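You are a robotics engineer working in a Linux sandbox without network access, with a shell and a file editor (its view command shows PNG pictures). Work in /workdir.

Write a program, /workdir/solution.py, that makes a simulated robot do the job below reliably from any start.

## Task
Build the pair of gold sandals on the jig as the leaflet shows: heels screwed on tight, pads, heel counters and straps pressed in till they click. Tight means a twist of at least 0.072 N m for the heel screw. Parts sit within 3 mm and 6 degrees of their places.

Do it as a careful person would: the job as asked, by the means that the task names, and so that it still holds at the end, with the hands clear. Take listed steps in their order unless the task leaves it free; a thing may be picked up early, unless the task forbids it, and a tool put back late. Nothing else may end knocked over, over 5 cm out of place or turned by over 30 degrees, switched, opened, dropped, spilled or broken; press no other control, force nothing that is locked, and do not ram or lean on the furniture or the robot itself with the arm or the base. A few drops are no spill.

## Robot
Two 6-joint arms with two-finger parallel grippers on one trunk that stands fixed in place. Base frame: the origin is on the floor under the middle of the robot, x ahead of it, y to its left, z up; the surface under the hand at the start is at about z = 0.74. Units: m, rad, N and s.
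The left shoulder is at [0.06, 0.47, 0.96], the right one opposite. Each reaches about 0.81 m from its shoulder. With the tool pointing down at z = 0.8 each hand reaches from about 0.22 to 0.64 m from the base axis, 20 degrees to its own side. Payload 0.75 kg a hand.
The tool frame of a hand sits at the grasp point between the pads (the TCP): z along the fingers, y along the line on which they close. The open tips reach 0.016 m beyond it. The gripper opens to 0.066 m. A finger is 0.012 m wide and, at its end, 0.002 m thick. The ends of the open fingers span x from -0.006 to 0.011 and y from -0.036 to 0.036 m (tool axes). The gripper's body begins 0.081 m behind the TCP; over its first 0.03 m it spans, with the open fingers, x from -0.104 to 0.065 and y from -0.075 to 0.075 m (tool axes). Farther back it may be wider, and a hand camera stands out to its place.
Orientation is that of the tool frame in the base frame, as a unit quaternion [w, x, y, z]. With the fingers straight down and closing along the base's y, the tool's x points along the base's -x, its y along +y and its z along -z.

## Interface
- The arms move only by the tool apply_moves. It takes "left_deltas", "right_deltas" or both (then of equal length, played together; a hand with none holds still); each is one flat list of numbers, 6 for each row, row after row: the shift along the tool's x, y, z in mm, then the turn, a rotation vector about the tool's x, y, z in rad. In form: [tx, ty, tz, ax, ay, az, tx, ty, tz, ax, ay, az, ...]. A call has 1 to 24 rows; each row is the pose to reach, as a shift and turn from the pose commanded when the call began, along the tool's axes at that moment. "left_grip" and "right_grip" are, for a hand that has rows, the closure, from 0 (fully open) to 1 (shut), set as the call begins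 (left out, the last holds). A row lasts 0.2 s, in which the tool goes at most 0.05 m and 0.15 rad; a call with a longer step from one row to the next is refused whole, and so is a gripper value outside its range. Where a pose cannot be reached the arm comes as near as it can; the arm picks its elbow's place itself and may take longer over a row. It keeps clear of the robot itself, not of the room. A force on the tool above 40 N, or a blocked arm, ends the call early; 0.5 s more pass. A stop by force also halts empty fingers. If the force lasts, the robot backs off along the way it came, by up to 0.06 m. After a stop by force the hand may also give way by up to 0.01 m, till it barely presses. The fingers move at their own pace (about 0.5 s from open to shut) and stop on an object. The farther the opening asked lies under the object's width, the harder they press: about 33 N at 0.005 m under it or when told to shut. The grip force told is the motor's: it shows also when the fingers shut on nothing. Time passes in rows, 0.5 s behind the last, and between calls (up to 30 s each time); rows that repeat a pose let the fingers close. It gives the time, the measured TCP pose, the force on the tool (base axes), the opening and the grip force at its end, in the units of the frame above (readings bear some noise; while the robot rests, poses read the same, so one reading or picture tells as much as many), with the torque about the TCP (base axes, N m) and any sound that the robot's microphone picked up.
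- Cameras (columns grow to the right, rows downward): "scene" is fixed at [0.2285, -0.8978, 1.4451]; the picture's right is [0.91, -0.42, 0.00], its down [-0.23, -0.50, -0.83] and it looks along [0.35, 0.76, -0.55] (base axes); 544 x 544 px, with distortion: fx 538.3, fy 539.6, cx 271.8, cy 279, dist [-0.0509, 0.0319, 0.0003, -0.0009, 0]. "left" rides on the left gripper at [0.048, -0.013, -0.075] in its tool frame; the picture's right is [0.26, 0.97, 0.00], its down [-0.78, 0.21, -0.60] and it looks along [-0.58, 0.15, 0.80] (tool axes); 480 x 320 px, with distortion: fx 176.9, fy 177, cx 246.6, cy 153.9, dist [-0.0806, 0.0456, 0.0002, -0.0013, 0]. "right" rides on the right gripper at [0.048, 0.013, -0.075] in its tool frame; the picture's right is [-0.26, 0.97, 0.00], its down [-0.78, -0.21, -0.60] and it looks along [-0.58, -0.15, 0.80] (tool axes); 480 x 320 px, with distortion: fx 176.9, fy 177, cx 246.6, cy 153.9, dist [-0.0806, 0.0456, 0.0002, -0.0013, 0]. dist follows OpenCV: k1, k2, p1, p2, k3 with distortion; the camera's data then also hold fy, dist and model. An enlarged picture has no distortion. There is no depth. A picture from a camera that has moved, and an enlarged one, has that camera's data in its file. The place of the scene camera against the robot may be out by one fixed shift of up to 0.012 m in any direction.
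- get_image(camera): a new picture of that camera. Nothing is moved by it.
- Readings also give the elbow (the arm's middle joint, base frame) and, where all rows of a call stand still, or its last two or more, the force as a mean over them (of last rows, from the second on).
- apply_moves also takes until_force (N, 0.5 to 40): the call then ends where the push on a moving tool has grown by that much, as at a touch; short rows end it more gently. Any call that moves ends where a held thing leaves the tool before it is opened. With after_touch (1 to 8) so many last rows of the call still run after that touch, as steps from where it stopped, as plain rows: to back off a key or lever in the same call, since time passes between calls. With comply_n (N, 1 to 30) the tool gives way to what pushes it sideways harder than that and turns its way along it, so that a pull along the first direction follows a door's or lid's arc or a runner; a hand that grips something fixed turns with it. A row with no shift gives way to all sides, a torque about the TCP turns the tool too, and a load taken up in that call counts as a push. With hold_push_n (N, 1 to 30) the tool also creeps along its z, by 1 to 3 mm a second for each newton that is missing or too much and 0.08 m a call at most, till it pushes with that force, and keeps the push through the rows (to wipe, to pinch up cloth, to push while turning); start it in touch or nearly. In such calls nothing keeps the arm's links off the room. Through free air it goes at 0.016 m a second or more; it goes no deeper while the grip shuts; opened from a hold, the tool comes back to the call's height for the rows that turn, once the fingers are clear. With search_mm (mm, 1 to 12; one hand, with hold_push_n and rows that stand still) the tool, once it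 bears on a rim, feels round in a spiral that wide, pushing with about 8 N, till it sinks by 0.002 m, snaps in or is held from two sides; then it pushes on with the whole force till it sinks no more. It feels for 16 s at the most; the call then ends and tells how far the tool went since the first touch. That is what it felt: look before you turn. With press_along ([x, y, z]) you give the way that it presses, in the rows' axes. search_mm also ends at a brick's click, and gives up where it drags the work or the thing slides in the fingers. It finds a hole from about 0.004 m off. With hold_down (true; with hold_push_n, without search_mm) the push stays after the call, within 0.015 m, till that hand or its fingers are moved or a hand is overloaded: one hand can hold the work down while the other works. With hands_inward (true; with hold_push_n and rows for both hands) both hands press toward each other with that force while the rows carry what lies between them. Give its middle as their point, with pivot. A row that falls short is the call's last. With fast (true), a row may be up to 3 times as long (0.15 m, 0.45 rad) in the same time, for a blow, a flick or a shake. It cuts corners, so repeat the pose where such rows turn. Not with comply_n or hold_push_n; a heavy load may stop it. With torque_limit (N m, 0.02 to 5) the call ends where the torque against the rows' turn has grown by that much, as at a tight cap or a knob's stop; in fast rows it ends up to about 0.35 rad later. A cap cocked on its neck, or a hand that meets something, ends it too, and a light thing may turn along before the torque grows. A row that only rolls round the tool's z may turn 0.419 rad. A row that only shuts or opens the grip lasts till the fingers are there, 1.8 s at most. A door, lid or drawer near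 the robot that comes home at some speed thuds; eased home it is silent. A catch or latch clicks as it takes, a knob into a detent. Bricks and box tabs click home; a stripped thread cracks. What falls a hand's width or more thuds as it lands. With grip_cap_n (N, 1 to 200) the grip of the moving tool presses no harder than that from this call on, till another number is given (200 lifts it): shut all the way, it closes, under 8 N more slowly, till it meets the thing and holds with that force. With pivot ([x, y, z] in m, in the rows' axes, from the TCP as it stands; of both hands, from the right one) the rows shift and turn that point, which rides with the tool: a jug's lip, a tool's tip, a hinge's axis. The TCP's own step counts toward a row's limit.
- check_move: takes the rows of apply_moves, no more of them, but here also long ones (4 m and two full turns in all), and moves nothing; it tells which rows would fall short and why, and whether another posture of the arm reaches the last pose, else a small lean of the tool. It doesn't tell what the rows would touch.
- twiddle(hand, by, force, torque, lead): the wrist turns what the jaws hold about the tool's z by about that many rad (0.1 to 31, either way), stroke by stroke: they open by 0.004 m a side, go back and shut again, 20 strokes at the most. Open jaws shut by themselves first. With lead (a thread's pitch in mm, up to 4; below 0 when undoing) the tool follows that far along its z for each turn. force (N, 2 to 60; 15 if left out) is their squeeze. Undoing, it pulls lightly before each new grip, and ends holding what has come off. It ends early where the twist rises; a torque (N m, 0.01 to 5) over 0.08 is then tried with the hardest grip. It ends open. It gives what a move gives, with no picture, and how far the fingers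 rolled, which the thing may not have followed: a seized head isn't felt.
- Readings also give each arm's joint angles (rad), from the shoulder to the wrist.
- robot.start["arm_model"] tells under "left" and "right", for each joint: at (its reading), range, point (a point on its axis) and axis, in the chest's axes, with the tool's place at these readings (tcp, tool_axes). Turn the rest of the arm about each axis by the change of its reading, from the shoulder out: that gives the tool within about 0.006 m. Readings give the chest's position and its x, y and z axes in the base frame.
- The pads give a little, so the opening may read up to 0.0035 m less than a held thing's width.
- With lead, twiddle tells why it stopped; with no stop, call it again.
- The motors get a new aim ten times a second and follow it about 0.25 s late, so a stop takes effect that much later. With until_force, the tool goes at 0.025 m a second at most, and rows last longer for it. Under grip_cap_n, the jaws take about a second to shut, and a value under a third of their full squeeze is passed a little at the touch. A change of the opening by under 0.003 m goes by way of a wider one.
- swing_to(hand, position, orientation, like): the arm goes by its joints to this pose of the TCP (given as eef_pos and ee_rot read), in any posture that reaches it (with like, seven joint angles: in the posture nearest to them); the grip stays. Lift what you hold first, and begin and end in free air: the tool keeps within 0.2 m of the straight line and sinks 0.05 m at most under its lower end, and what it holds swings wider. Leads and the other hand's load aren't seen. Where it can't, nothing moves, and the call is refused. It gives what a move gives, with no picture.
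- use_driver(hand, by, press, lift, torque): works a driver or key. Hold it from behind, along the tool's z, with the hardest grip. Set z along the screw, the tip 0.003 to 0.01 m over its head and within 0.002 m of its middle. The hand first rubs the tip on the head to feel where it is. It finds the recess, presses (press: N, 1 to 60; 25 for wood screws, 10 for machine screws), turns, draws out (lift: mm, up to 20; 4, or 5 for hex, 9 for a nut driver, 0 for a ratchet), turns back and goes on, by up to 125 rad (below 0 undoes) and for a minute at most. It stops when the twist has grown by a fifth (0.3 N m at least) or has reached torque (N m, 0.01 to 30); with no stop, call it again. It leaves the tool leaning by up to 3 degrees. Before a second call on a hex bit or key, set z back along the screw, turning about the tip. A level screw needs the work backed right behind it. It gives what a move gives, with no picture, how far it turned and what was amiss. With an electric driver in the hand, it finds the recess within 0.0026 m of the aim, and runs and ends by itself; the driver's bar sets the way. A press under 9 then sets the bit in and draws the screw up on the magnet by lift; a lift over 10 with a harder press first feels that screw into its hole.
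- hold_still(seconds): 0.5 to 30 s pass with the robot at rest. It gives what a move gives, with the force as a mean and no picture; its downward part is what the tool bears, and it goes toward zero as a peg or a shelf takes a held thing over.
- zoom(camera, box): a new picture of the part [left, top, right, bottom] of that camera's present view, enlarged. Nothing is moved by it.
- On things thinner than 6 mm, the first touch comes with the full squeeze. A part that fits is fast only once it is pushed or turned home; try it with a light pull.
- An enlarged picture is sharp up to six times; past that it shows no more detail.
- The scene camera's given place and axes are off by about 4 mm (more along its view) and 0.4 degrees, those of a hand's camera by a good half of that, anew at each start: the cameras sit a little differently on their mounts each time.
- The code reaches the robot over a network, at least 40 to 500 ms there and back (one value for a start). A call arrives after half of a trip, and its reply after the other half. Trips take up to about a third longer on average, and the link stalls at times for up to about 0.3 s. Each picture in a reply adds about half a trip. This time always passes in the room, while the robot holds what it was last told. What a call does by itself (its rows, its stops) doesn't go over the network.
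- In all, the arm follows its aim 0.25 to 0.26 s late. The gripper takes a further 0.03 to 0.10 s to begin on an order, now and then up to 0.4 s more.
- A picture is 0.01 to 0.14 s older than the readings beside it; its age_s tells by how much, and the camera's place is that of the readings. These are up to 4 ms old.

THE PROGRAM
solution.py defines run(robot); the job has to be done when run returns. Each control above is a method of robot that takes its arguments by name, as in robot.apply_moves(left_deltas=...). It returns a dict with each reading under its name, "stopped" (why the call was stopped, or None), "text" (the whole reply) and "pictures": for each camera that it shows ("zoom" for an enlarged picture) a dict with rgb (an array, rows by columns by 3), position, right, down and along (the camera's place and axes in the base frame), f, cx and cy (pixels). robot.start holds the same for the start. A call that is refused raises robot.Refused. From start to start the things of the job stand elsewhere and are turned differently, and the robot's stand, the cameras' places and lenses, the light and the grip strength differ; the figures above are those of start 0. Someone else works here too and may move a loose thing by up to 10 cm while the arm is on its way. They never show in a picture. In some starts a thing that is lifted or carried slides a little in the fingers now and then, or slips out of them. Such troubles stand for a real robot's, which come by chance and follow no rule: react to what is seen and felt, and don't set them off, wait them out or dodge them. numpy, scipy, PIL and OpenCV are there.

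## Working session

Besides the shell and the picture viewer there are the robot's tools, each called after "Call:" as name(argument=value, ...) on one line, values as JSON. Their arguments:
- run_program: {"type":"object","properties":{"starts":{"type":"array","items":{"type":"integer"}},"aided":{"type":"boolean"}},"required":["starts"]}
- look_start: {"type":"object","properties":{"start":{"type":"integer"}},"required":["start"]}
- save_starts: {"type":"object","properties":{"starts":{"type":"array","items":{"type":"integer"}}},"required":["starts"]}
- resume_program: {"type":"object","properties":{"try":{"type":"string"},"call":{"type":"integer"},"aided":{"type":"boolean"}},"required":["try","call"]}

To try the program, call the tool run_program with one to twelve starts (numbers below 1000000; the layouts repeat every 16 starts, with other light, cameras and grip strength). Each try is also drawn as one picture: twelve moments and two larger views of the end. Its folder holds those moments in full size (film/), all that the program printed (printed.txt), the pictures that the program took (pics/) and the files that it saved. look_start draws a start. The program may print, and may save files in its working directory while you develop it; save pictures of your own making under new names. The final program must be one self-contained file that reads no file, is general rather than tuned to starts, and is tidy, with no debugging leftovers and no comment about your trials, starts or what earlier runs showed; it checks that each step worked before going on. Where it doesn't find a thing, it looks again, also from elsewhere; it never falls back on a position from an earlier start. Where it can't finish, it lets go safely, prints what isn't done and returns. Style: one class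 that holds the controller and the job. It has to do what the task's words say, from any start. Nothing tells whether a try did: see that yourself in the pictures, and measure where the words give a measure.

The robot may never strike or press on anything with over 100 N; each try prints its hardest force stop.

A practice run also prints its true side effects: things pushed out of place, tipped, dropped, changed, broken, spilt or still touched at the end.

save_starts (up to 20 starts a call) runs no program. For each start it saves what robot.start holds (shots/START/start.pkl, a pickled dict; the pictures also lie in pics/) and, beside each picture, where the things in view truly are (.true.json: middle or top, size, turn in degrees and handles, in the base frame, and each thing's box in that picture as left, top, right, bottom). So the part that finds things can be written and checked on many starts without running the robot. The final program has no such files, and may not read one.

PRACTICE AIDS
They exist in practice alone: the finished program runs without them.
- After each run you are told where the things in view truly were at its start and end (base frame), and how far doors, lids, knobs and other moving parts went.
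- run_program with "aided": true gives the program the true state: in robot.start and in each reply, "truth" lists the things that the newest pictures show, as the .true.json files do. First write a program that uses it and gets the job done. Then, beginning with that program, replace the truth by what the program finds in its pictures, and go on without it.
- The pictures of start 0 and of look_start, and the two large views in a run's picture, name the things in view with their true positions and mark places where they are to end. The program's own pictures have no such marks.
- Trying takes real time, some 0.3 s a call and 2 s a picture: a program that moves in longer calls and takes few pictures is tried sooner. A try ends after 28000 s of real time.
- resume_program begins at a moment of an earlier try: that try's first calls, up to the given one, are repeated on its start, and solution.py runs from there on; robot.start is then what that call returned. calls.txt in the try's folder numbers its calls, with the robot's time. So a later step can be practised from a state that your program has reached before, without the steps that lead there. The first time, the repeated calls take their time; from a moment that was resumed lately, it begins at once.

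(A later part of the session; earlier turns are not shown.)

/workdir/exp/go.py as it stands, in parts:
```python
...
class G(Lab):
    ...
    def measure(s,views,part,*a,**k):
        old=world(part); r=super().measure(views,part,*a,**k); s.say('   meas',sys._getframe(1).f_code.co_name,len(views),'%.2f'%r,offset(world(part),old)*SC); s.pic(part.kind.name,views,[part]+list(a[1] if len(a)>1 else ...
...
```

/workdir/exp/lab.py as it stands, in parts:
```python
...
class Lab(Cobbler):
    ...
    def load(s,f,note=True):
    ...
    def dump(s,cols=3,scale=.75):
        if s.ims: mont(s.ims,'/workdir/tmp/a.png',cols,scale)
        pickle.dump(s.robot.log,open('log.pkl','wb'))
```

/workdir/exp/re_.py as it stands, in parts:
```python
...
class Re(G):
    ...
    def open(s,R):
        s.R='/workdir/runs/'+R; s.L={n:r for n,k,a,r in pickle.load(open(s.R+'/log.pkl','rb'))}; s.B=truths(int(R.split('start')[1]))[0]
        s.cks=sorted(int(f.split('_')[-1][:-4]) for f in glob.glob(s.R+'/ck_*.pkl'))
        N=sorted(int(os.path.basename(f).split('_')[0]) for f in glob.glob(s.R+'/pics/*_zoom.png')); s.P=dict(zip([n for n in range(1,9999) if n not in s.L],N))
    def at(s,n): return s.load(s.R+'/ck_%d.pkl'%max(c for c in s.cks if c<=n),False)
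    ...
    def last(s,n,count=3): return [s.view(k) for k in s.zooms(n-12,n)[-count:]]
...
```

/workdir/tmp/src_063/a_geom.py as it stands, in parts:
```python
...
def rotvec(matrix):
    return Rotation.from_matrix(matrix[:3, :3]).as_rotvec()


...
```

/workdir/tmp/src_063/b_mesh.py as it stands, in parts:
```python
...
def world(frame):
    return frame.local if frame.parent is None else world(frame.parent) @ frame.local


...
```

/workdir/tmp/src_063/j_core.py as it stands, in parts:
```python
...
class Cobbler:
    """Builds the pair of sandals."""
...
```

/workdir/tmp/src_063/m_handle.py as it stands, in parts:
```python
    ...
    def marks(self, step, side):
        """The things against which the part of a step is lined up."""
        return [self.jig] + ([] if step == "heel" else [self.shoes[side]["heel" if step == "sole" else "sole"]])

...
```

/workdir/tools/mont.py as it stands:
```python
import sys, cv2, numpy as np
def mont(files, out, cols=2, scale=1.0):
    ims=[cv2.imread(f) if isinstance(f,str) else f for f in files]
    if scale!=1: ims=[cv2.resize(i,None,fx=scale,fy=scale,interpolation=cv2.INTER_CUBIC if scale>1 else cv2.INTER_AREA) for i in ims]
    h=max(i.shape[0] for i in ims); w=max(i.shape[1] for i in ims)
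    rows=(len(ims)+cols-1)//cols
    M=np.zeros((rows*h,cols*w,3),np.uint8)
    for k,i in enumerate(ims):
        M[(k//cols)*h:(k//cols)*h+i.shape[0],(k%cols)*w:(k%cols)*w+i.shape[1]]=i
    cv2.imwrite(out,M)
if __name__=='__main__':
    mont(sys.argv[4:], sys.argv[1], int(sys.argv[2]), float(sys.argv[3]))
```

```bash
cd /workdir/exp; ls ../runs/055* ../runs/056* | head -30 | tr '\n' ' '; cat ../runs/062_start69/printed.txt | cut -c1-100; for r in 055 056; do cut -c1-110 ../runs/$r*/printed.txt | head -16; done; cd ..; python tools/mont.py tmp/m.png 1 1.0 runs/063_start98/v/1487_pad.jpg runs/063_start98/v/$(ls runs/063_start98/v | grep '^16[0-9][0-9]_ex' | head -1) runs/063_start98/v/1448_ex.jpg; grep -n "def likely_poses" -A62 src/g_find.py
```

```text
../runs/055_start17: calls.txt ck_564.pkl film film.png log.pkl log.txt pics printed.txt solution.py v  ../runs/056_start17: V.pkl calls.txt film film.png log.pkl log.txt pics printed.txt solution.py v l start [-0.2  0.4] screw -115.0 heel 2.0 sole -1.0
   mid -75.0 3.0; l back [0.  0.3] screw -95.0 heel 3.0 sole 0.0
   mid 72.0 4.0; l back [ 0.3 -0.4] screw -97.0 heel 3.0 sole 0.0
   mid 71.0 4.0; l back [0.2 0.7] screw -98.0 heel 3.0 sole -1.0
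   mid 70.0 3.0; l back [0.3 0.4] screw -99.0 heel 3.0 sole -1.0
   mid 16.0 4.0; l back [0.3 0.5] screw -98.0 heel 3.0 sole -1.0
   mid 69.0 5.0; l back [0.1 0.1] screw -88.0 heel 4.0 sole 0.0
   mid 74.0 6.0; l back [0.2 0.6] screw -92.0 heel 5.0 sole 0.0
   mid 19.0 5.0; l back [0.1 0.8] screw -99.0 heel 4.0 sole -1.0
   mid 69.0 5.0; l back [0.3 0.6] screw -97.0 heel 4.0 sole -1.0
   mid 69.0 5.0; l back [0.3 0.6] screw -88.0 heel 4.0 sole 0.0
r start [-0.   0.6] screw 175.0 heel 2.0 sole -1.0
   mid -38.0 4.0; stopped in row 6 (right hand): the held thing left the tool;
r back [0.7 0.6] screw -60.0 heel 2.0 sole -1.0
   mid 114.0 3.0; r back [0.2 0.6] screw -90.0 heel 2.0 sole 0.0
   mid 84.0 3.0; r back [0.2 0.7] screw -119.0 heel 1.0 sole 0.0
   mid 54.0 2.0; r back [0.5 0.5] screw -146.0 heel 3.0 sole 0.0
   mid 11.0 4.0; r back [0.7 0.5] screw -156.0 heel 4.0 sole 0.0
   mid 17.0 4.0; r back [0.5 0.2] screw -169.0 heel 2.0 sole 0.0
stopped in row 5 (right hand): the held thing left the tool;
r back [ 0.5 -0.6] screw -158.0 heel 2.0 sole 0.0
   mid 11.0 4.0; stopped in row 9 (right hand): the held thing left the tool;
r back [ 0.6 -0.6] screw -147.0 heel 2.0 sole 0.0
   mid 25.0 4.0; r back [0.6 0.5] screw -156.0 heel 1.0 sole -1.0
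pads [True]
128:def likely_poses(views, maps, kind, point, count):
129-    """Poses of a part near a point that keep it inside its patch in every picture, best first."""
130-    shape = kind.shape
131-    spots, face = scatter(shape, 1500)
132-    kinds, which, numbers = np.unique(shape.paint[face], return_inverse=True, return_counts=True)
133-    keep = np.arange(1500) * 0.618034 % 1 < (1.6 / np.sqrt(numbers))[which]
134-    spots, face = spots[keep] - shape.middle, face[keep]
135-    fields = []
136-    for view, seen in zip(views, maps):
137-        distance = np.linalg.norm(point - world(view.camera)[:3, 3])
138-        hidden = seen.depth < distance - shape.radius / 2
139-        if GOLD in kinds:
140-            maybe = np.maximum(seen.gold, seen.pink) > 0.5
141-            sure, maybe = maybe & (seen.warm * seen.gold < 0.5), maybe | (seen.odd > 3) & (seen.tone[..., 0] > 0)
142-        else:
143-            sure = cv2.medianBlur(seen.odd, 5) > 2.2
144-            maybe = sure | (seen.plain < 0.5)
145-        both = []
146-        for patch, core in ((maybe, sure), (seen.pink > 0.5, seen.pink > 0.5)):
147-            field = sum(share * cv2.distanceTransform((~mask).astype(np.uint8), cv2.DIST_L2, 3).clip(0, 300)
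148-                        for share, mask in ((1, patch | hidden), (0.15, core)))
149-            field = cv2.GaussianBlur(field, (0, 0), 1.5) * float(distance / view.f)
150-            both.append(np.dstack([field, *np.gradient(field)[::-1]]))
151-        fields.append(both)
152-    turns = rot(RANDOM.normal(0, 1, 3)) @ attitudes(len(kind.turns))
153-    middles = point + RANDOM.normal(0, shape.radius / 7, (len(turns), 3))
154-    pink = shape.paint[face] == PINK
155-    for round_ in range(18):
156-        arms = spots @ turns.transpose(0, 2, 1)
157-        normal, right, cost = np.diag([1] * 3 + [shape.radius ** 2 / 3] * 3) * 1.0, 0, 0
158-        for view, field in zip(views, fields):
159-            pixels, depth = project(view, middles[:, None] + arms)
160-            values = np.where(pink[:, None], lookup(field[1], pixels), lookup(field[0], pixels))
161-            pull = (values[..., 1:] * (view.f / depth)[..., None]) @ world(view.camera)[:3, :2].T
162-            rows = np.concatenate([pull, np.cross(arms, pull)], -1)
163-            normal = normal + rows.transpose(0, 2, 1) @ rows
164-            right = right - rows.transpose(0, 2, 1) @ values[..., :1]
165-            cost = cost + values[..., 0].mean(1) / len(views)
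166-        step = 1.4 * np.linalg.solve(normal, right)[..., 0]
167-        turns, middles = Rotation.from_rotvec(step[:, 3:]).as_matrix() @ turns, middles + step[:, :3]
168-        if round_ == 5:
169-            best = np.argsort(cost)[:160]
170-            turns, middles = turns[best], middles[best]
171-    points = middles[:, None] + spots @ turns.transpose(0, 2, 1)
172-    normals = shape.normals[face] @ turns.transpose(0, 2, 1)
173-    for view, seen in zip(views, maps):
174-        shown = np.sum(unit(world(view.camera)[:3, 3] - points) * normals, -1) > 0.2
175-        wrong = np.minimum(misfit(lookup(seen.tone, project(view, points)[0]), shape.paint[face]), 12)
176-        cost = cost + 0.1 * MM * np.sum(wrong * shown, 1) / (shown.sum(1) + 1e-9) / len(views)
177-    rest = (points[..., 2] - ground(points)).min(1)
178-    cost = cost + 0.1 * np.maximum(np.abs(rest - 5 * MM) - 7 * MM, 0) * (point[2] < 0.05)
179-    return distinct(kind, middles, turns, cost, count)
180-
181-
182-def distinct(kind, middles, turns, cost, count):
183-    """The cheapest poses of a part that are turned unlike each other."""
184-    found = []
185-    for k in np.argsort(cost):
186-        if all(np.einsum("kij,ij->k", (other @ kind.turns)[:, :3, :3], turns[k]).max() < 2.85 for other in found):
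187-            found.append(pose(middles[k] - turns[k] @ kind.shape.middle, turns[k]))
188-        if len(found) == count:
189-            break
190-    return found
```

View /workdir/tmp/m.png

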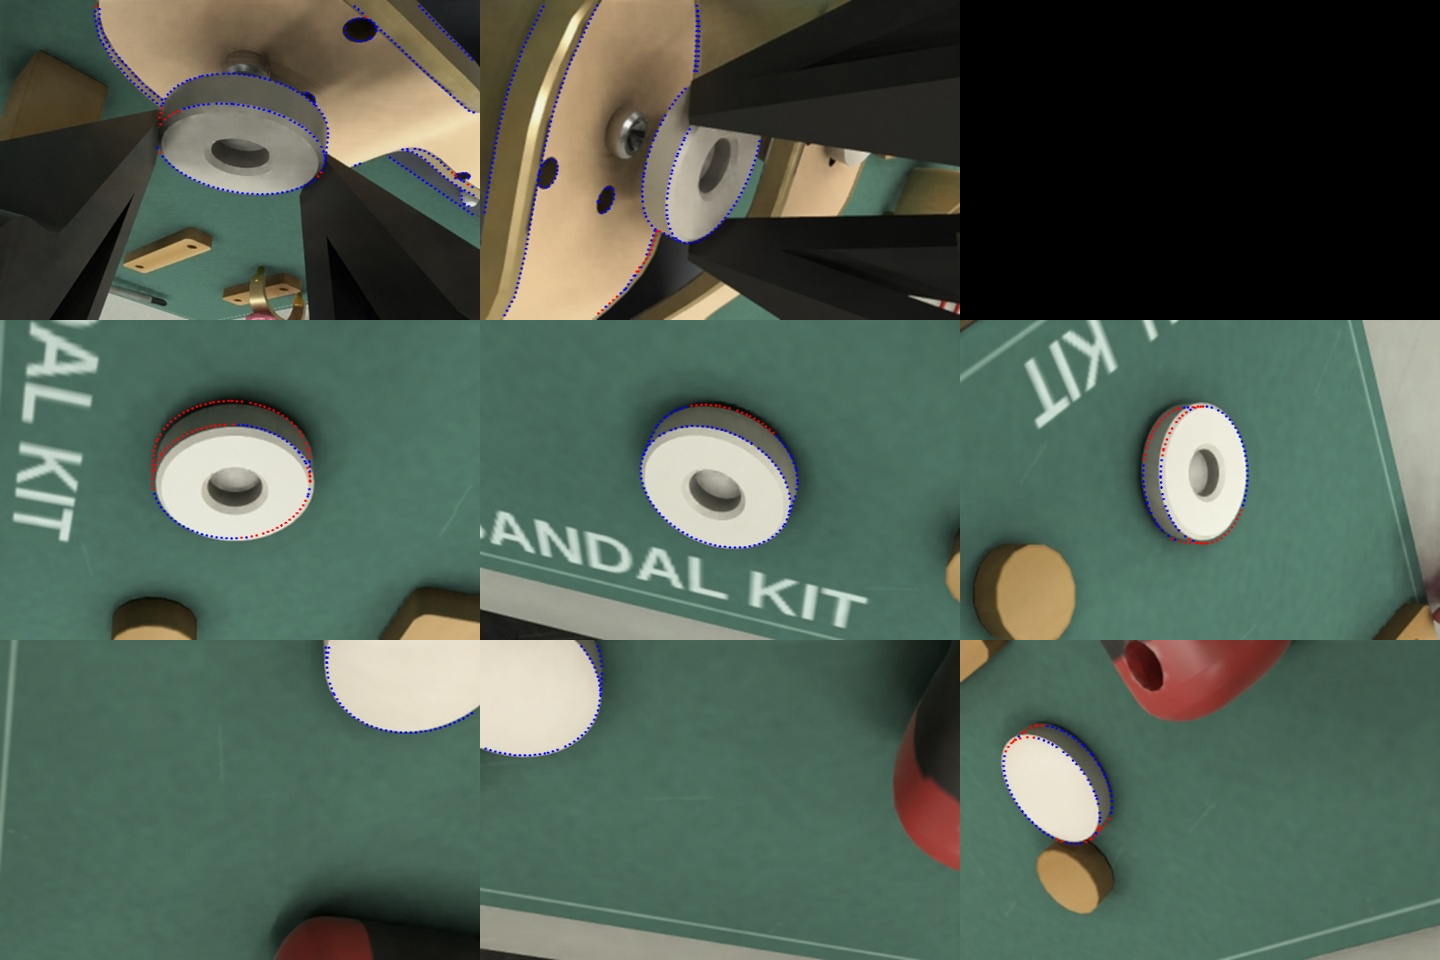

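```bash
cd /workdir; grep -n "^def recognise" -A50 src/g_find.py; grep -n "^def head_patch" -A28 src/*.py | cut -d- -f3-; grep -n "^def lookup" -A10 src/*.py | cut -d- -f3-;  grep -n "^def make_view" -A12 src/*.py | cut -d- -f3-; grep -v "meas\|creep\|push" runs/055_start17/log.txt | sed 's/  */ /g' | cut -c1-130 | head -24;  grep -v "meas\|creep\|push" runs/056_start17/log.txt | sed 's/  */ /g' | cut -c1-130 | head -16
```

```text
269:def recognise(views, bodies, kinds, point, guesses=()):
270-    """The part, of one of these kinds, that fits best what the pictures show at a point.
271-
272-    Guesses are pairs of a kind and a pose that are worth a try.
273-    """
274-    def best(parts):
275-        return max(parts, key=lambda part: part.share)
276-
277-    maps = [surprise(view, bodies) for view in views]
278-    fitted = functools.partial(trial, views, maps, bodies)
279-    part = best([fitted(kind, frame) for kind in kinds for frame in likely_poses(views, maps, kind, point, 6)]
280-                + [fitted(*guess, turn=5) for guess in guesses])
281-    if part.share < RECOGNISED:
282-        part = best([part] + [fitted(kind, frame) for kind in kinds
283-                              for frame in edge_poses(views, bodies, kind, point, 5)])
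284-    kind, frame = part.kind, part.local
285-    if kind.name == "heel":
286-        part = best(fitted(kind, frame @ pose(turn=EZ * angle), (6,)) for angle in around(30))
287-    if kind.name == "screw" and frame[2, 2] > 0.9:
288-        return fitted(kind, pose(frame[:3, 3]), turn=0.3)
289-    return best([part, fitted(kind, part.local, (10, 7, 7, 4))])
290-
291-
292-def head_patch(view, screw):
293-    """The top of a screw's head in a picture, as if seen from above, with ten pixels to a mm."""
294-    points = np.insert(np.mgrid[-45:46, -45:46].T * 0.1, 2, 4, -1) * MM + world(screw)[:3, 3]
295-    return np.log(lookup(view.smooth, project(view, points)[0]).mean(-1) + 5)
296-
297-
298-def unturned(before, after):
299-    """Whether the cross stands alike in two patches of a screw's head."""
300-    radius, after = np.hypot(*np.mgrid[-37:38, -37:38]), after[8:-8, 8:-8]
301-    match = cv2.matchTemplate(before, after, cv2.TM_CCOEFF_NORMED, mask=(radius < 37).astype(np.uint8))
302-    row, column = np.unravel_index(match.argmax(), match.shape)
303-    recess = (radius < 26).astype(np.float32)
304-    crosses = [cv2.GaussianBlur(patch, (0, 0), 1.5)
305-               - cv2.GaussianBlur(patch * recess, (0, 0), 6) / (cv2.GaussianBlur(recess, (0, 0), 6) + 1e-6)
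306-               for patch in (before[row:row + 75, column:column + 75], after)]
307-    print("      alike %.2f" % np.corrcoef([cross[radius < 24] for cross in crosses])[0, 1])  # DEV
308-    return bool(np.corrcoef([cross[radius < 24] for cross in crosses])[0, 1] > 0.7)
309-
310-
311-def find_leaflet(views, bodies):
312-    """The leaflet's pose: the leaning sheet on which the print in all pictures coincides."""
313-    across, up = np.meshgrid(np.arange(-0.34, 0.34, 0.006), np.arange(0.02, 0.28, 0.012), indexing="ij")
314-    sheet = np.stack([0 * up, across, up], -1)
315-    prints = []
316-    for view in views:
317-        pixels, depth = project(view, np.array([0.26, 0, 0.08]))
318-        if depth > 0 and framed(view, pixels, -100):
319-            seen = surprise(view, bodies)
src/g_find.py:292:def head_patch(view, screw):
    """The top of a screw's head in a picture, as if seen from above, with ten pixels to a mm."""
    points = np.insert(np.mgrid[-45:46, -45:46].T * 0.1, 2, 4, -1) * MM + world(screw)[:3, 3]
    return np.log(lookup(view.smooth, project(view, points)[0]).mean(-1) + 5)


def unturned(before, after):
    """Whether the cross stands alike in two patches of a screw's head."""
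    radius, after = np.hypot(*np.mgrid[-37:38, -37:38]), after[8:-8, 8:-8]
    match = cv2.matchTemplate(before, after, cv2.TM_CCOEFF_NORMED, mask=(radius < 37).astype(np.uint8))
    row, column = np.unravel_index(match.argmax(), match.shape)
    recess = (radius < 26).astype(np.float32)
    crosses = [cv2.GaussianBlur(patch, (0, 0), 1.5)
               - cv2.GaussianBlur(patch * recess, (0, 0), 6) / (cv2.GaussianBlur(recess, (0, 0), 6) + 1e-6)
               for patch in (before[row:row + 75, column:column + 75], after)]
    print("      alike %.2f" % np.corrcoef([cross[radius < 24] for cross in crosses])[0, 1])  # DEV
    return bool(np.corrcoef([cross[radius < 24] for cross in crosses])[0, 1] > 0.7)


def find_leaflet(views, bodies):
    """The leaflet's pose: the leaning sheet on which the print in all pictures coincides."""
    across, up = np.meshgrid(np.arange(-0.34, 0.34, 0.006), np.arange(0.02, 0.28, 0.012), indexing="ij")
    sheet = np.stack([0 * up, across, up], -1)
    prints = []
    for view in views:
        pixels, depth = project(view, np.array([0.26, 0, 0.08]))
        if depth > 0 and framed(view, pixels, -100):
            seen = surprise(view, bodies)
            light = np.maximum(seen.tone[..., 0], -0.8)
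src/d_vision.py:73:def lookup(image, pixels):
    flat = np.reshape(pixels, (-1, 2)).astype(np.float32)
    rows = np.zeros((len(flat) // 1024 + 1, 1024, 2), np.float32)
    rows.reshape(-1, 2)[:len(flat)] = flat
    values = cv2.remap(image, rows, None, cv2.INTER_LINEAR, borderMode=cv2.BORDER_REPLICATE)
    values = values.reshape((-1,) + image.shape[2:])[:len(flat)]
    return values.reshape(np.shape(pixels)[:-1] + image.shape[2:])


def pixel_grid(view, step):
    return np.stack(np.meshgrid(*(np.arange(step / 2, n, step) for n in view.size)), -1)
src/d_vision.py:41:def make_view(picture, camera, blinds=()):
    """An undistorted picture, with the frame of its camera and the robot's parts as they stood."""
    rgb = picture["rgb"]
    tone = tones(rgb[::4, ::4]).reshape(-1, 3)
    grey = tone[(np.abs(tone[:, 1] - 0.05) < 0.22) & (np.abs(tone[:, 2]) < 0.1) & (tone[:, 0] > 4.7)]
    white = np.median(grey, 0) if len(grey) > 100 else np.array([5.15, 0.06, -0.02])
    return Record(rgb=rgb, camera=camera, blinds=list(blinds), f=float(picture["f"]), white=white,
                  centre=np.array([picture["cx"], picture["cy"]], float) - PIXEL_MIDDLE,
                  size=np.array(rgb.shape[1::-1]),
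                  smooth=cv2.GaussianBlur(rgb.astype(np.float32), (0, 0), 0.7))


PIXEL_MIDDLE = 0.5
 off -0.5 0.4
 4.4 0.053 8.2 False ([-76, 56, 69], -89.0, 2) (-91.0, 1)
 off -1.1 1.1
 8.8 0.063 7.9 False ([-77, 56, 68], 21.0, 2) (-93.0, 1)
 off 0.4 -0.4
 13.2 0.089 8.0 False ([-76, 56, 68], 136.0, 1) (-93.0, 0)
 off -0.7 1.1
 17.6 0.079 8.0 False ([-76, 56, 67], -115.0, 0) (-94.0, 0)
 off 0.2 -0.4
 22.0 0.036 7.8 False ([-77, 56, 67], -4.0, 1) (-94.0, 1)
 off -0.1 -0.8
 26.4 0.104 8.1 False ([-76, 56, 66], 109.0, 0) (-94.0, 0)
 off -0.2 1.2
 30.8 0.012 8.0 False ([-77, 56, 65], -138.0, 0) (-96.0, 0)
 off -0.3 0.2
 35.2 0.103 8.3 False ([-77, 57, 65], -25.0, 1) (-96.0, 1)
 off -1.3 1.9
 39.6 0.075 8.0 False ([-76, 57, 65], 113.0, 1) (-96.0, 1)
 off -0.5 0.7
 40.6 0.098 7.6 False ([-76, 56, 64], 104.0, 0) (-95.0, 0)
 off -0.7 1.5
 41.6 0.062 7.7 False ([-76, 55, 64], 97.0, 0) (-95.0, 0)
 off -1.2 1.4
 42.6 0.042 7.4 False ([-75, 55, 64], 94.0, 0) (-95.0, 0)
```

```bash
cd /workdir/exp; cat > hy.py <<'E'
# per stroke: truth heel yaw, measured screw offset, directly fitted heel yaw
from re_ import *
import re
r=None; out=[]
for R in sys.argv[2:]:
    if r is None: r=Re(R)
    else: r.open(R)
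    k=0;tr=np.nan;turned=0;last=None;done=0
    for l in open('/workdir/runs/%s/log.txt'%R):
        m=re.match(r'\s+([\d.]+) (\S+) ([\d.]+) \(.*\((\S+), (\d+)\)',l)
        if m: tr=float(m[4])+90; turned=float(m[1])
        m=re.match(r'#(\d+) t\d+\s+meas find_head (\d)',l)
        if 'STEP pad' in l or 'Mishap' in l and k: break
        if m and turned<39:
            n=int(m[1]); r.at(n); V=r.last(n,int(m[2])); side=[k_ for k_,v in r.shoes.items() if 'screw' in v and not v['screw'].fast][0]; sh=r.shoes[side]; sc=sh['screw']
            if last is not None: sh['sole'].local,sc.local=last
            sc.local[2,3]=SEAT_TOP*MM+max(RUN_DOWN-turned,0)*THREAD
            Cobbler.measure(r,V,sc,((1.2,1.2,.3),.5),r.marks('screw',side)); last=sh['sole'].local,sc.local; k+=1; o=sc.local[:2,3]*1e3
            h=sh['heel']; h.local=np.eye(4); q=Cobbler.measure(r,V,h,((.7,.7,.2),(.3,.3,4)),r.marks('screw',side))
            out.append((R[-2:],side[0],V[0].arm.hand[0],turned,tr,*o,rotvec(h.local)[2]/DEG,q,rotvec(world(sh['sole']))[2]/DEG,h.local[1,3]*1e3))
        if 'STEP' in l: k=0;last=None;turned=0;tr=np.nan
pickle.dump(out,open(sys.argv[1],'wb'))
E
(timeout 150 python hy.py ../tmp/h1.pkl 063_start84 063_start86 063_start90 063_start93 063_start99 063_start95 & timeout 150 python hy.py ../tmp/h2.pkl 063_start85 063_start89 063_start91 063_start94 063_start98 063_start96; wait); python - <<'E'
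import pickle,itertools,numpy as np
D=pickle.load(open('../tmp/h1.pkl','rb'))+pickle.load(open('../tmp/h2.pkl','rb'))
for k,g in itertools.groupby(D,lambda d:d[:3]):
    g=list(g)[-5:]; print(*k,'|'.join('%2.0f %4.1f %4.1f'%(d[4],d[6],d[7]) for d in g),'q%.1f sole %.1f'%g[-1][8:10])
X=np.array([d[3:] for d in D if 10<d[3]<38]); print(np.corrcoef(X[:,[1,3,4,7]].T).round(2)[0], np.polyfit(X[:,1],X[:,3],1),np.polyfit(X[:,1],X[:,4],1))
E
```

```text
84 l r  2 -0.9  3.8| 1 -0.8  2.8| 1 -0.9  3.0| 2 -0.5  3.0| 2 -0.3  2.8 q0.8 sole -0.4
84 r r  1 -1.4  2.3| 1 -1.2  2.3| 1 -0.7  0.4| 1 -1.0 -0.5| 1 -0.1  1.2 q0.8 sole -0.7
86 r r -1 -0.1 -0.0|-4  0.6 -1.7|-1  0.3  0.4|-1 -0.0  0.7|-1  0.2  0.7 q0.8 sole -0.1
86 l l  1 -1.3 -3.7| 1 -1.6 -3.0| 1 -1.4 -2.4| 1 -1.6 -1.0| 1 -1.3 -2.5 q0.8 sole -0.8
90 r r -2 -0.2  0.2| 1 -0.7  0.1| 0 -0.1 -3.2| 2 -0.7  0.5| 2 -0.7 -0.5 q0.8 sole -0.2
93 r r -1 -0.2  1.0|-2  0.1 -0.5|-2  0.1  0.3|-2  0.3 -0.1|-1 -0.1  1.0 q0.8 sole -0.2
93 l l  1 -1.2 -0.8| 1 -1.2 -1.7| 1 -1.9 -0.8| 1 -2.2 -0.9| 1 -1.8 -1.1 q0.8 sole -1.1
99 r r  1 -1.2  1.0| 2 -1.3  1.6| 0 -0.1 -1.1| 1 -0.6  0.6| 1 -0.9  0.4 q0.8 sole -0.4
99 l r  2 -0.8  2.5| 3 -0.6  2.7| 2 -0.7  3.2| 1 -0.1  2.1| 1 -1.0  2.5 q0.9 sole -0.9
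95 l r  0 -1.4  0.0| 1 -1.6  0.0| 1 -1.3  0.0| 0 -0.8  0.0| 1 -0.9  0.0 q0.0 sole -0.2
95 r r -1 -0.4  1.4| 1 -1.2  2.3| 1 -0.9  3.1| 1 -0.6  3.8| 1 -0.8  1.6 q0.8 sole -0.9
85 r r  3 -1.2  3.7| 2 -1.0  3.6| 2 -1.1  4.2| 1 -0.9  2.4| 2 -0.7  2.7 q0.8 sole -0.7
85 l r  2 -1.0  4.5| 2 -0.4  1.9| 1 -0.7  3.6| 1 -0.5  2.5| 4 -0.9  5.1 q0.8 sole -0.6
89 r r -2  0.6  0.4|-2 -0.2  0.9|-1  0.1  1.2|-1  0.6 -0.0| 0 -0.0  1.1 q0.8 sole 0.1
89 l r  0 -0.4  1.9| 0 -0.5  2.2| 0  0.2  1.7|-1 -0.1  2.0| 0 -0.5  1.7 q0.8 sole -0.2
91 l r  1 -0.3  0.5| 1 -0.9  0.8| 1 -0.7  2.7| 2 -0.8  2.8| 3 -1.0  3.4 q0.9 sole -1.0
91 r r  0 -0.5  0.2| 0 -0.6  0.1| 0 -0.5  0.4| 0 -0.2  0.4| 2 -1.1  1.2 q0.8 sole -0.6
94 r r  1 -0.6  0.7| 2 -0.9  2.2| 1 -0.2  1.0| 0 -0.2  0.8| 2 -0.9  0.2 q0.8 sole -0.8
94 l l  0 -0.8 -1.5| 0 -0.8 -0.9| 1 -1.1 -0.4| 1 -0.1  0.2| 2 -0.8 -0.9 q0.8 sole -0.9
98 r r  2 -0.9 -1.0| 2 -1.3 -1.2| 1 -0.4 -0.4| 2 -0.4 -1.1| 2 -1.0 -1.1 q0.7 sole -0.8
98 l r  1 -1.0  4.1| 0 -0.5  2.4| 0 -0.3  2.3| 0 -0.3  2.8| 1 -0.8  3.9 q0.8 sole -0.6
96 r r  0 -0.3  2.6| 0  0.5  0.8|-1 -0.5  3.2| 0 -0.0  3.3| 1 -0.3  3.1 q0.8 sole -0.1
96 l r  1 -0.8  2.4| 1 -0.6  0.7| 1 -0.6  0.6| 1 -0.5  0.4| 1 -0.8  3.4 q0.8 sole -0.6
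[ 1.   -0.63  0.33 -0.45] [-0.27134888 -0.45385694] [0.47620739 0.85979035]
```

```bash
cd /workdir; wc -l src/*; cat src/j_core.py
```

```text
      0 src/__pycache__
     82 src/a_geom.py
    170 src/b_mesh.py
    193 src/c_models.py
    262 src/d_vision.py
    145 src/e_arm.py
    309 src/f_plan.py
    332 src/g_find.py
    359 src/j_core.py
    263 src/k_see.py
     98 src/l_choose.py
    490 src/m_handle.py
   2703 total


# ---------------------------------------------------------------- the controller and the job

PARKED = np.array([-0.3, -0.3, 1.6, 0, 1.75, 0])
TABLE_HEIGHT = 0.74
CRUISING = 0.08
BENCH = ((-0.205, -0.56), (0.42, 0.64))
MAT_HALF = (0.17, 0.42)
STANDS = {hand: pose(np.array([SOCKET_X, 180 * SIDE[hand], MAT_TOP]) * MM) for hand in HANDS}
STEPS = ("heel", "sole", "screw", "pad", "counter", "wide", "bow")
CLICKING = STEPS[3:]
SPECKS = {"screw": 0.004, "pad": 0.014}
# So many mishaps are borne in one step.
PATIENCE = 16
# How far a part that has not clicked may be out: level and in height (mm), in lean and in turn (degrees).
FITS = {"heel": (1.5, 1.2, 2, 2.5), "sole": (2.6, 1.5, 1.5, 2), "screw": (4, 7.5, 25, 180),
        **dict.fromkeys(CLICKING, (2.5, 5, 12, 5))}
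# The point between the fingertips that goes onto a screw, and its height between strokes.
SPINDLE, OVER_HEAD = np.array([0.5, 0, 16.2]) * MM, 8 * MM
# The wrist's roll between strokes, the longest and the shortest stroke (rad).
LOOKING_ROLL, LONG_STROKE, SHORT_STROKE = -1.7, 4.6, 0.85
# A hand that leans by more than this on a screw would tip the shoe.
TIPPING_LEAN = 4.5 * DEG
# How far a screw sinks for each radian, and by how many it has to be turned till it is down.
THREAD, RUN_DOWN = 0.8 * MM / (2 * math.pi), 37.5
# Where the left camera looks on its round (x, y), and from where (azimuth, height).
TOUR = ((0, 0.28, 3.14, 1.2), (-0.1, 0.13, 2.2, 1.0), (0, 0, 2.0, 0.6), (-0.12, 0.1, 0.8, 1.1),
        (0.12, 0.3, 1.7, 1.0), (-0.08, 0.38, 0, 1.2), (0, 0.46, -1.5, 1.0), (0.2, 0.42, -2.5, 0.9),
        (0.17, 0.38, 2.6, 1.2))


def make_arm(hand):
    return Record(hand=hand, base=pose(shoulder_of(hand)), bias=np.zeros(15), sightings=[],
                  joints=None, aim=None, aim_known=False, slack=np.zeros((2, 6)),
                  gap=WIDEST, opening=WIDEST, held=None, task=None)


def make_kind(name, shape, fold, seat, lead, entry, proud=0.0, side=1, top=None):
    """A kind of part, with its grasps and the turns that leave it looking the same.

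    In mm: its seat on the shoe, the point of it that goes in first, how far above the seat that
    point enters, how far above the seat the part is let go, and the height at which it is pressed.
    """
    grasps, lead = grasps_for(skinned(shape), pinches(name.split()[-1], side)), np.array(lead) * MM
    return Record(name=name, shape=shape, grasps=grasps, presses=pokes(top) if top else grasps[central(grasps, lead)],
                  turns=np.array([pose(turn=EZ * angle) for angle in around(fold)]),
                  seat=pose(np.array(seat) * MM), lead=lead, entry=entry * MM, proud=proud * MM)


def make_kinds():
    kinds = [make_kind("heel", heel_shape(), 1, (0, 0, 0), (0, 0, 0), 5.8),
             make_kind("screw", screw_shape(), 48, (0, 0, SEAT_TOP + RUN_DOWN * THREAD / MM), (0, 0, -15), 10.2, 3.2),
             make_kind("pad", pad_shape(), 24, (0, 0, SEAT_TOP + 0.6), (0, 0, 0), 3.5, top=5.4),
             make_kind("counter", counter_shape(), 1, (0, 0, SEAT_TOP), (7, 0, -6), 6.4),
             make_kind("wide", strap_shape("wide"), 2, (124, 0, 8.3), (0, 0, -6), 6.4, top=41.6),
             make_kind("bow", strap_shape("bow"), 2, (168, 0, TOE_TOP), (0, 0, -6), 6.4, top=34.5)]
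    kinds += [make_kind(hand + " sole", sole_shape(SIDE[hand]), 1, (0, 0, 0), (14, 0, HEEL_TOP), 5, 0, SIDE[hand])
              for hand in HANDS]
    return {kind.name: kind for kind in kinds}


def rolled(arm):
    """How far the last joint is commanded to be turned, clockwise as seen from the hand."""
    return -SIDE[arm.hand] * arm.aim[5]


def next_stroke(hand, screw):
    """The wrist's roll at the start of the next stroke on a screw, its length, and whether it seats the head.

    The fingertips drag the sole round within the play of its holes. The strokes are so timed that it
    drifts to the left on the way down and is drawn back to the middle as the head seats.
    A screw that is tight already is backed off till just before that.
    """
    left = RUN_DOWN - 0.7 - screw.turned
    if screw.fast:
        return LOOKING_ROLL - left, left, False
    if left > 0.2:
        return {"left": -2.95, "right": -1.7}[hand], min(left, LONG_STROKE), False
    if left > -0.7:
        return {"left": 1.15, "right": -2.95}[hand], 1.8, True
    return LOOKING_ROLL, SHORT_STROKE, False


def idle(arm):
    return arm.held is None and arm.task is None


def dropped(arm):
    """Whether the fingers have shut on the place of what they held."""
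    return arm.held is not None and arm.gap < 0.8 * MM


def middle_of(part):
    return apply(world(part), part.shape.middle)


def resting(part):
    """A part's pose, raised where it was measured to be sunk into the bench."""
    return shifted(world(part), np.clip(sunk(part) + MM, 0, 3.5 * MM) * EZ)


class Cobbler:
    """Builds the pair of sandals."""

    def __init__(self, robot):
        self.robot = robot
        self.troubles = (RuntimeError, ValueError, IndexError, cv2.error, robot.Refused)
        self.arms = {hand: make_arm(hand) for hand in HANDS}
        self.kinds = make_kinds()
        self.table = node(np.eye(4), shape=table_shape())
        self.board = node(np.eye(4), shape=board_shape())
        self.jig = node(np.eye(4), shape=jig_shape())
        self.driver = node(pose((0.102, -0.378, 0.015), -86.5 * DEG * EY), shape=driver_shape())
        self.leaflet = node(pose((0.18, 0, 0), EY * LEAFLET_LEAN), shape=leaflet_shape(300))
        self.fixed = [self.table, self.board, self.jig, self.driver, self.leaflet]
        self.limbs = Record(fingers=[finger_shape(side) for side in (1, -1)], palm=palm_shape(),
                            lens=lens_shape(), link=link_shape())
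        self.parts = []
        for hand in HANDS:
            self.add_part(hand + " sole", STANDS[hand])
            self.add_part("pad", pose(np.array([-125, 285 * SIDE[hand], 17.7]) * MM))
        self.shoes = {side: {} for side in HANDS}
        self.clicks, self.searches, self.shaken = 0, 0, False
        self.note(robot.start)
        for arm in self.arms.values():
            arm.aim = arm.joints + lag(arm.hand, arm.joints)[0]

    def add_part(self, name, frame):
        """Take note of a part that has been found, for the first time or again."""
        kind = self.kinds[name]
        part = next((part for part in self.parts if part.lost and part.kind is kind), None)
        if part is None:
            part = node(frame, shape=kind.shape, kind=kind, fast=False, missed=[], turned=0.0)
            self.parts.append(part)
        part.local, part.parent, part.lost, part.in_doubt = frame, None, False, False
        return part

    def bodies(self, *but):
        """All things whose places are known, but for some and what rides on them."""
        but += tuple(part for part in self.parts if part.lost)
        return [body for body in self.fixed + self.parts if not any(among(frame, but) for frame in lineage(body))]

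    def known(self, *but):
        return self.bodies(*self.fixed, *but)

    def other(self, arm):
        return self.arms[OTHER[arm.hand]]

    # ------------------------------------------------------------ moving

    def note(self, reply):
        """Take in the readings of a reply."""
        for arm in self.arms.values():
            arm.joints, arm.gap = read_joints(arm.hand, reply), reply[arm.hand + "_finger_gap"]
            if arm.held is not None:
                arm.held.parent.local = tool_at(arm, arm.joints)
        heard = " ".join(line for line in reply["text"].splitlines() if line.startswith("heard"))
        for sound in re.findall("snap|pop", heard):
            self.hear(sound == "snap")
        return reply

    def hear(self, click):
        """A part has clicked in, or popped out again: of those that can have, the nearest to a hand."""
        tips = np.array([apply(tool_at(arm, arm.joints), TIP) for arm in self.arms.values()])
        parts = [part for part in self.known() if part.kind.name in CLICKING and part.fast != click
                 and abs(middle_of(part)[1]) < SOCKET_Y * MM + 0.015]
        if parts:
            min(parts, key=lambda part: room(level(tips, 0), [part], 1.0)).fast = click
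        self.clicks += click

    def send(self, arm, aims, gap=None):
        """Command a run of joint angles, one for each row."""
        poses = [forward(arm.hand, arm.aim)]
        for before, aim in zip([arm.aim] + list(aims), aims):
            shift, turn = apart(forward(arm.hand, aim), poses[-1])
            cuts = int(max(shift / 0.047, turn / 0.142)) + 1
            poses += [forward(arm.hand, joints) for joints in np.linspace(before, aim, cuts + 1)[1:]]
        for first in range(0, len(poses) - 1, 24):
            self.play(arm, inv(poses[first]) @ poses[first + 1:first + 25], gap)
        arm.aim = aims[-1]

    def play(self, arm, rows, gap=None):
        """One call of rows, each a pose as seen from the one commanded now."""
        order = {arm.hand + "_deltas": [float(v) for row in rows for v in (*row[:3, 3] / MM, *rotvec(row))]}
        if gap is not None:
            order[arm.hand + "_grip"] = float(np.clip(1 - gap / WIDEST, 0, 1))
        reply = self.note(self.robot.apply_moves(**order))
        if reply["stopped"] or "out of reach" in reply["text"]:
            arm.aim, arm.aim_known = arm.joints, False
            raise RuntimeError(reply["stopped"] or "the %s arm fell short" % arm.hand)
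        if any(map(dropped, self.arms.values())):
            raise RuntimeError("a part has slipped out of the fingers")

    def roll(self, arm, to):
        """Turn the last joint alone to a roll."""
        by = to - rolled(arm)
        if abs(by) > 0.02:
            self.play(arm, [pose(turn=EZ * angle) for angle in np.linspace(0, by, int(abs(by) / 0.41) + 2)[1:]])
            arm.aim = arm.aim - SIDE[arm.hand] * by * np.eye(6)[5]

    def swing(self, arm, joints):
        """Go by the joints through free air. This also makes the commanded pose known again."""
        aim = joints + lag(arm.hand, joints)[0]
        tool = shifted(forward(arm.hand, aim), shoulder_of(arm.hand))
        x, y, z, w = Rotation.from_matrix(tool[:3, :3]).as_quat().tolist()
        self.note(self.robot.swing_to(hand=arm.hand, position=tool[:3, 3].tolist(),
                                      orientation=[w, x, y, z], like=np.insert(aim, 2, 0).tolist()))
        arm.aim, arm.aim_known = aim, True

    def follow(self, arm, path, pace, gap=None, force=None, point=None):
        """Take the joints along a path, leading each by its sag and friction; pace is m a row.

        With a force, the tool bears on a point with it all the while.
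        """
        path = np.vstack([arm.joints, path])
        tools = [forward(arm.hand, joints) for joints in path]
        strides = np.array([apart(a, b) for a, b in zip(tools, tools[1:])]) / (pace, min(8 * pace, 0.125))
        gone = np.r_[0, np.cumsum(strides.max(1) + 1e-9)]
        speeds = np.r_[0.5, np.ones(int(gone[-1])), 0.5, 0.25] if gone[-1] > 1 else np.ones(1)
        marks = np.r_[0, np.cumsum(speeds)] * gone[-1] / speeds.sum()
        rows = np.array([np.interp(marks, gone, column) for column in path.T]).T
        aims, way = [], np.zeros(6)
        for before, joints in zip(rows, rows[1:]):
            way = np.clip(way + (joints - before) / 0.0006, -1, 1)
            sag, friction = lag(arm.hand, joints)
            middle = joints + sag + arm.slack.mean(0) + (0 if force is None else leaning(arm, joints, force, point))
            aims.append(middle + way * (friction + (arm.slack[1] - arm.slack[0]) / 2))
        self.send(arm, aims + [aims[-1], middle], gap)
        short, run = path[-1] - arm.joints, rows[-1] - rows[max(len(rows) - 4, 0)]
        if np.abs(short).max() < 0.03 and arm.aim_known and arm.joints[2] > STEADY_ELBOW and force is None:
            for k, sign in enumerate((-1, 1)):
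                arm.slack[k] += 0.35 * np.clip(short, -0.008, 0.008) * (way == sign) * (run * sign > 0.008)

    def line(self, arm, start, goal):
        """Joints along the straight line between two tool poses."""
        step = offset(goal, start)
        count = int(np.linalg.norm(step * (1, 1, 1, 0.2, 0.2, 0.2)) / 0.008) + 2
        return joints_for(arm, np.array([nudged(start, step * k) for k in np.linspace(0, 1, count)]))

    def glide(self, arm, goal, pace=0.01, gap=None):
        self.follow(arm, self.line(arm, tool_at(arm, arm.joints), goal)[1:], pace, gap)

    def settle(self, arm, goal, within, point=TIP, tries=12):
        """Correct the tool till a point of it is within so many mm (level, height) of its goal.

        The joints stick and slip, so those that are nearly right are left alone, and each try asks less.
        """
        for done in range(tries):
            wrong = self.miss(arm, goal, point)[:3] / MM
            if np.all((np.hypot(*wrong[:2]), abs(wrong[2])) < np.multiply(within, 1 + 0.13 * done)):
                return
            if np.abs(wrong).max() > 4:
                self.glide(arm, goal, 0.004)
            else:
                change = small_move(arm, self.miss(arm, goal, point), point)
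                self.follow(arm, [arm.joints + change * (np.abs(change) > FINEST_STEP)], 0.004)

    def nudge(self, arm, step, point):
        self.send(arm, [arm.aim + small_move(arm, step, point)])

    def miss(self, arm, goal, point):
        """The step that would take a point of the tool, and its axes, to their goal."""
        return offset(goal @ pose(point), tool_at(arm, arm.joints) @ pose(point))

    def grip(self, arm, gap):
        self.send(arm, [arm.aim] * (3 if gap else 5), gap)

    def push(self, arm, force, point):
        """Lean down on a point of the work with so many newtons."""
        lead = leaning(arm, arm.joints, -force * EZ, point)
        sag, friction = lag(arm.hand, arm.joints)
        aim = arm.joints + sag + arm.slack.mean(0) + lead + np.clip(3 * lead, -0.7 * friction, 0.7 * friction)
        self.send(arm, list(np.linspace(arm.aim, aim, 3)[1:]))

    def creep(self, arm, goal, point, gate, depth):
        """Lower the tool to a goal in small steps, keeping a point of it over its place.

        It slows down at the height of the gate, where the fit begins, and ends at the given
        height, at a click, or where it sinks no more. Gives the height that is left.
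        """
        sag, friction = lag(arm.hand, arm.joints)
        way = joints_for(arm, shifted(tool_at(arm, arm.joints), -2 * MM * EZ)) - arm.joints
        lead = np.clip(way / 0.001, -1, 1) * 0.8 * (friction + (arm.slack[1] - arm.slack[0]) / 2)
        self.send(arm, list(np.linspace(arm.aim, arm.joints + sag + arm.slack.mean(0) + lead, 4)[1:]))
        clicks, stalled, most = self.clicks, 0.0, np.repeat([1.5 * MM, 0.01], 3)
        for _ in range(45):
            wrong = self.miss(arm, goal, point)
            height = -wrong[2]
            if height < depth or self.clicks > clicks or stalled > (4.5 if height < gate + 2 * MM else 10) * MM:
                break
            step = np.clip(0.7 * wrong, -most, most) * (0.3 if height < gate - 1.5 * MM else 1)
            step[2] = -np.clip(0.3 * abs(height - gate), 0.8 * MM, 2.5 * MM)
            if 0 < height - gate < 2.5 * MM and np.hypot(*wrong[:2]) > 0.55 * MM:
                step[2] = -0.25 * MM
            self.nudge(arm, step, point)
            gained = height + self.miss(arm, goal, point)[2]
            stalled = max(stalled - step[2] - gained, 0) * (0.6 if gained > 0.5 * MM else 1)
        return height

    def clearance(self, arm, balls, enough):
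        """The least room that balls on an arm have from things, from the other arm and from the trunk."""
        other = self.other(arm)
        return np.array([room(balls, self.bodies(arm.held), enough).min(),
                         between(balls, arm_balls(other, other.joints)).min(), off_trunk(arm, balls).min()])

    def raised(self, arm, joints, height):
        """The joints with the tool lifted to a height, and drawn in where the arm is stretched."""
        tool = tool_at(arm, joints)
        rise = max(height - tool[2, 3], 0)
        inward = unit((arm.base[:3, 3] - tool[:3, 3]) * (1, 1, 0))
        options = joints_for(arm, np.array([shifted(tool, rise * (EZ + k * inward)) for k in (0, 0.3, 0.7)]))
        return np.clip(options[np.argmax(np.minimum(leeway(options), 0.05))], JOINT_LOW - 0.1, JOINT_HIGH + 0.1)

    def route(self, arm, goal):
        """The lowest clear path of joints to the goal, or None. Only its ends dip among the parts."""
        ends = np.array([arm_balls(arm, joints) for joints in (arm.joints, goal)])
        wanted = np.clip(self.clearance(arm, ends, 0.025) - 3 * MM, (-np.inf, 0.015, -0.03), (0.02, 0.035, 0))
        for detour, height in itertools.product((0, 0.35, 0.7, 1), (0, 0.11, 0.15, 0.2, 0.28)):
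            corners = [arm.joints, self.raised(arm, arm.joints, height), self.raised(arm, goal, height), goal]
            if detour:
                corners[2:2] = [c + detour * (PARKED - c) * (1, 1, 1, 1, 1, 0) for c in corners[1:3]]
            path = np.vstack([np.linspace(a, b, 2 + int(np.abs((b - a) * (5, 5, 4, 2, 2, 1)).max() / 0.15))[1:]
                              for a, b in zip(corners, corners[1:])])
            balls = np.array([arm_balls(arm, joints) for joints in path])
            away = np.linalg.norm(balls[:, None, 0, :2] - ends[:, 0, :2], axis=-1)
            floor = np.minimum((lowest(ends) - 0.012 + 0.7 * away).min(1), CRUISING)
            if np.all(lowest(balls) > floor) and np.all(self.clearance(arm, balls, 0.025) > wanted):
                return path
        return None

    def travel(self, arm, goal, gap=None):
        """Go through free air to a tool pose; an idle other arm makes way if it has to."""
        path = self.route(arm, joints_for(arm, goal))
        if path is None and idle(self.other(arm)):
            self.park(self.other(arm))
            path = self.route(arm, joints_for(arm, goal))
        if path is None:
            raise RuntimeError("no clear way for the %s arm" % arm.hand)
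        self.follow(arm, path, 0.04 if arm.held is None else 0.025, gap)

    def park(self, arm):
        path = self.route(arm, PARKED) if np.abs(arm.joints - PARKED).max() > 0.05 else None
        if path is not None:
            self.follow(arm, path, 0.04)

    def approach(self, arm, before, goal, gap=None):
        """Travel to a pose from which the tool will go on to a goal; an idle other arm keeps away."""
        other = self.other(arm)
        balls = np.array([arm_balls(arm, joints_for(arm, tool)) for tool in (before, goal)])
        if idle(other) and between(balls, arm_balls(other, other.joints)).min() < 0.045:
            self.park(other)
        self.travel(arm, before, gap)

    def back_off(self, arm, distance=0.045):
        """Draw the open fingers out along their length."""
        path = self.line(arm, tool_at(arm, arm.joints), tool_at(arm, arm.joints) @ pose(-distance * EZ))
        self.follow(arm, path[1:3], 0.004)
        self.follow(arm, path[3:], 0.015)wc: src/__pycache__: Is a directory
```

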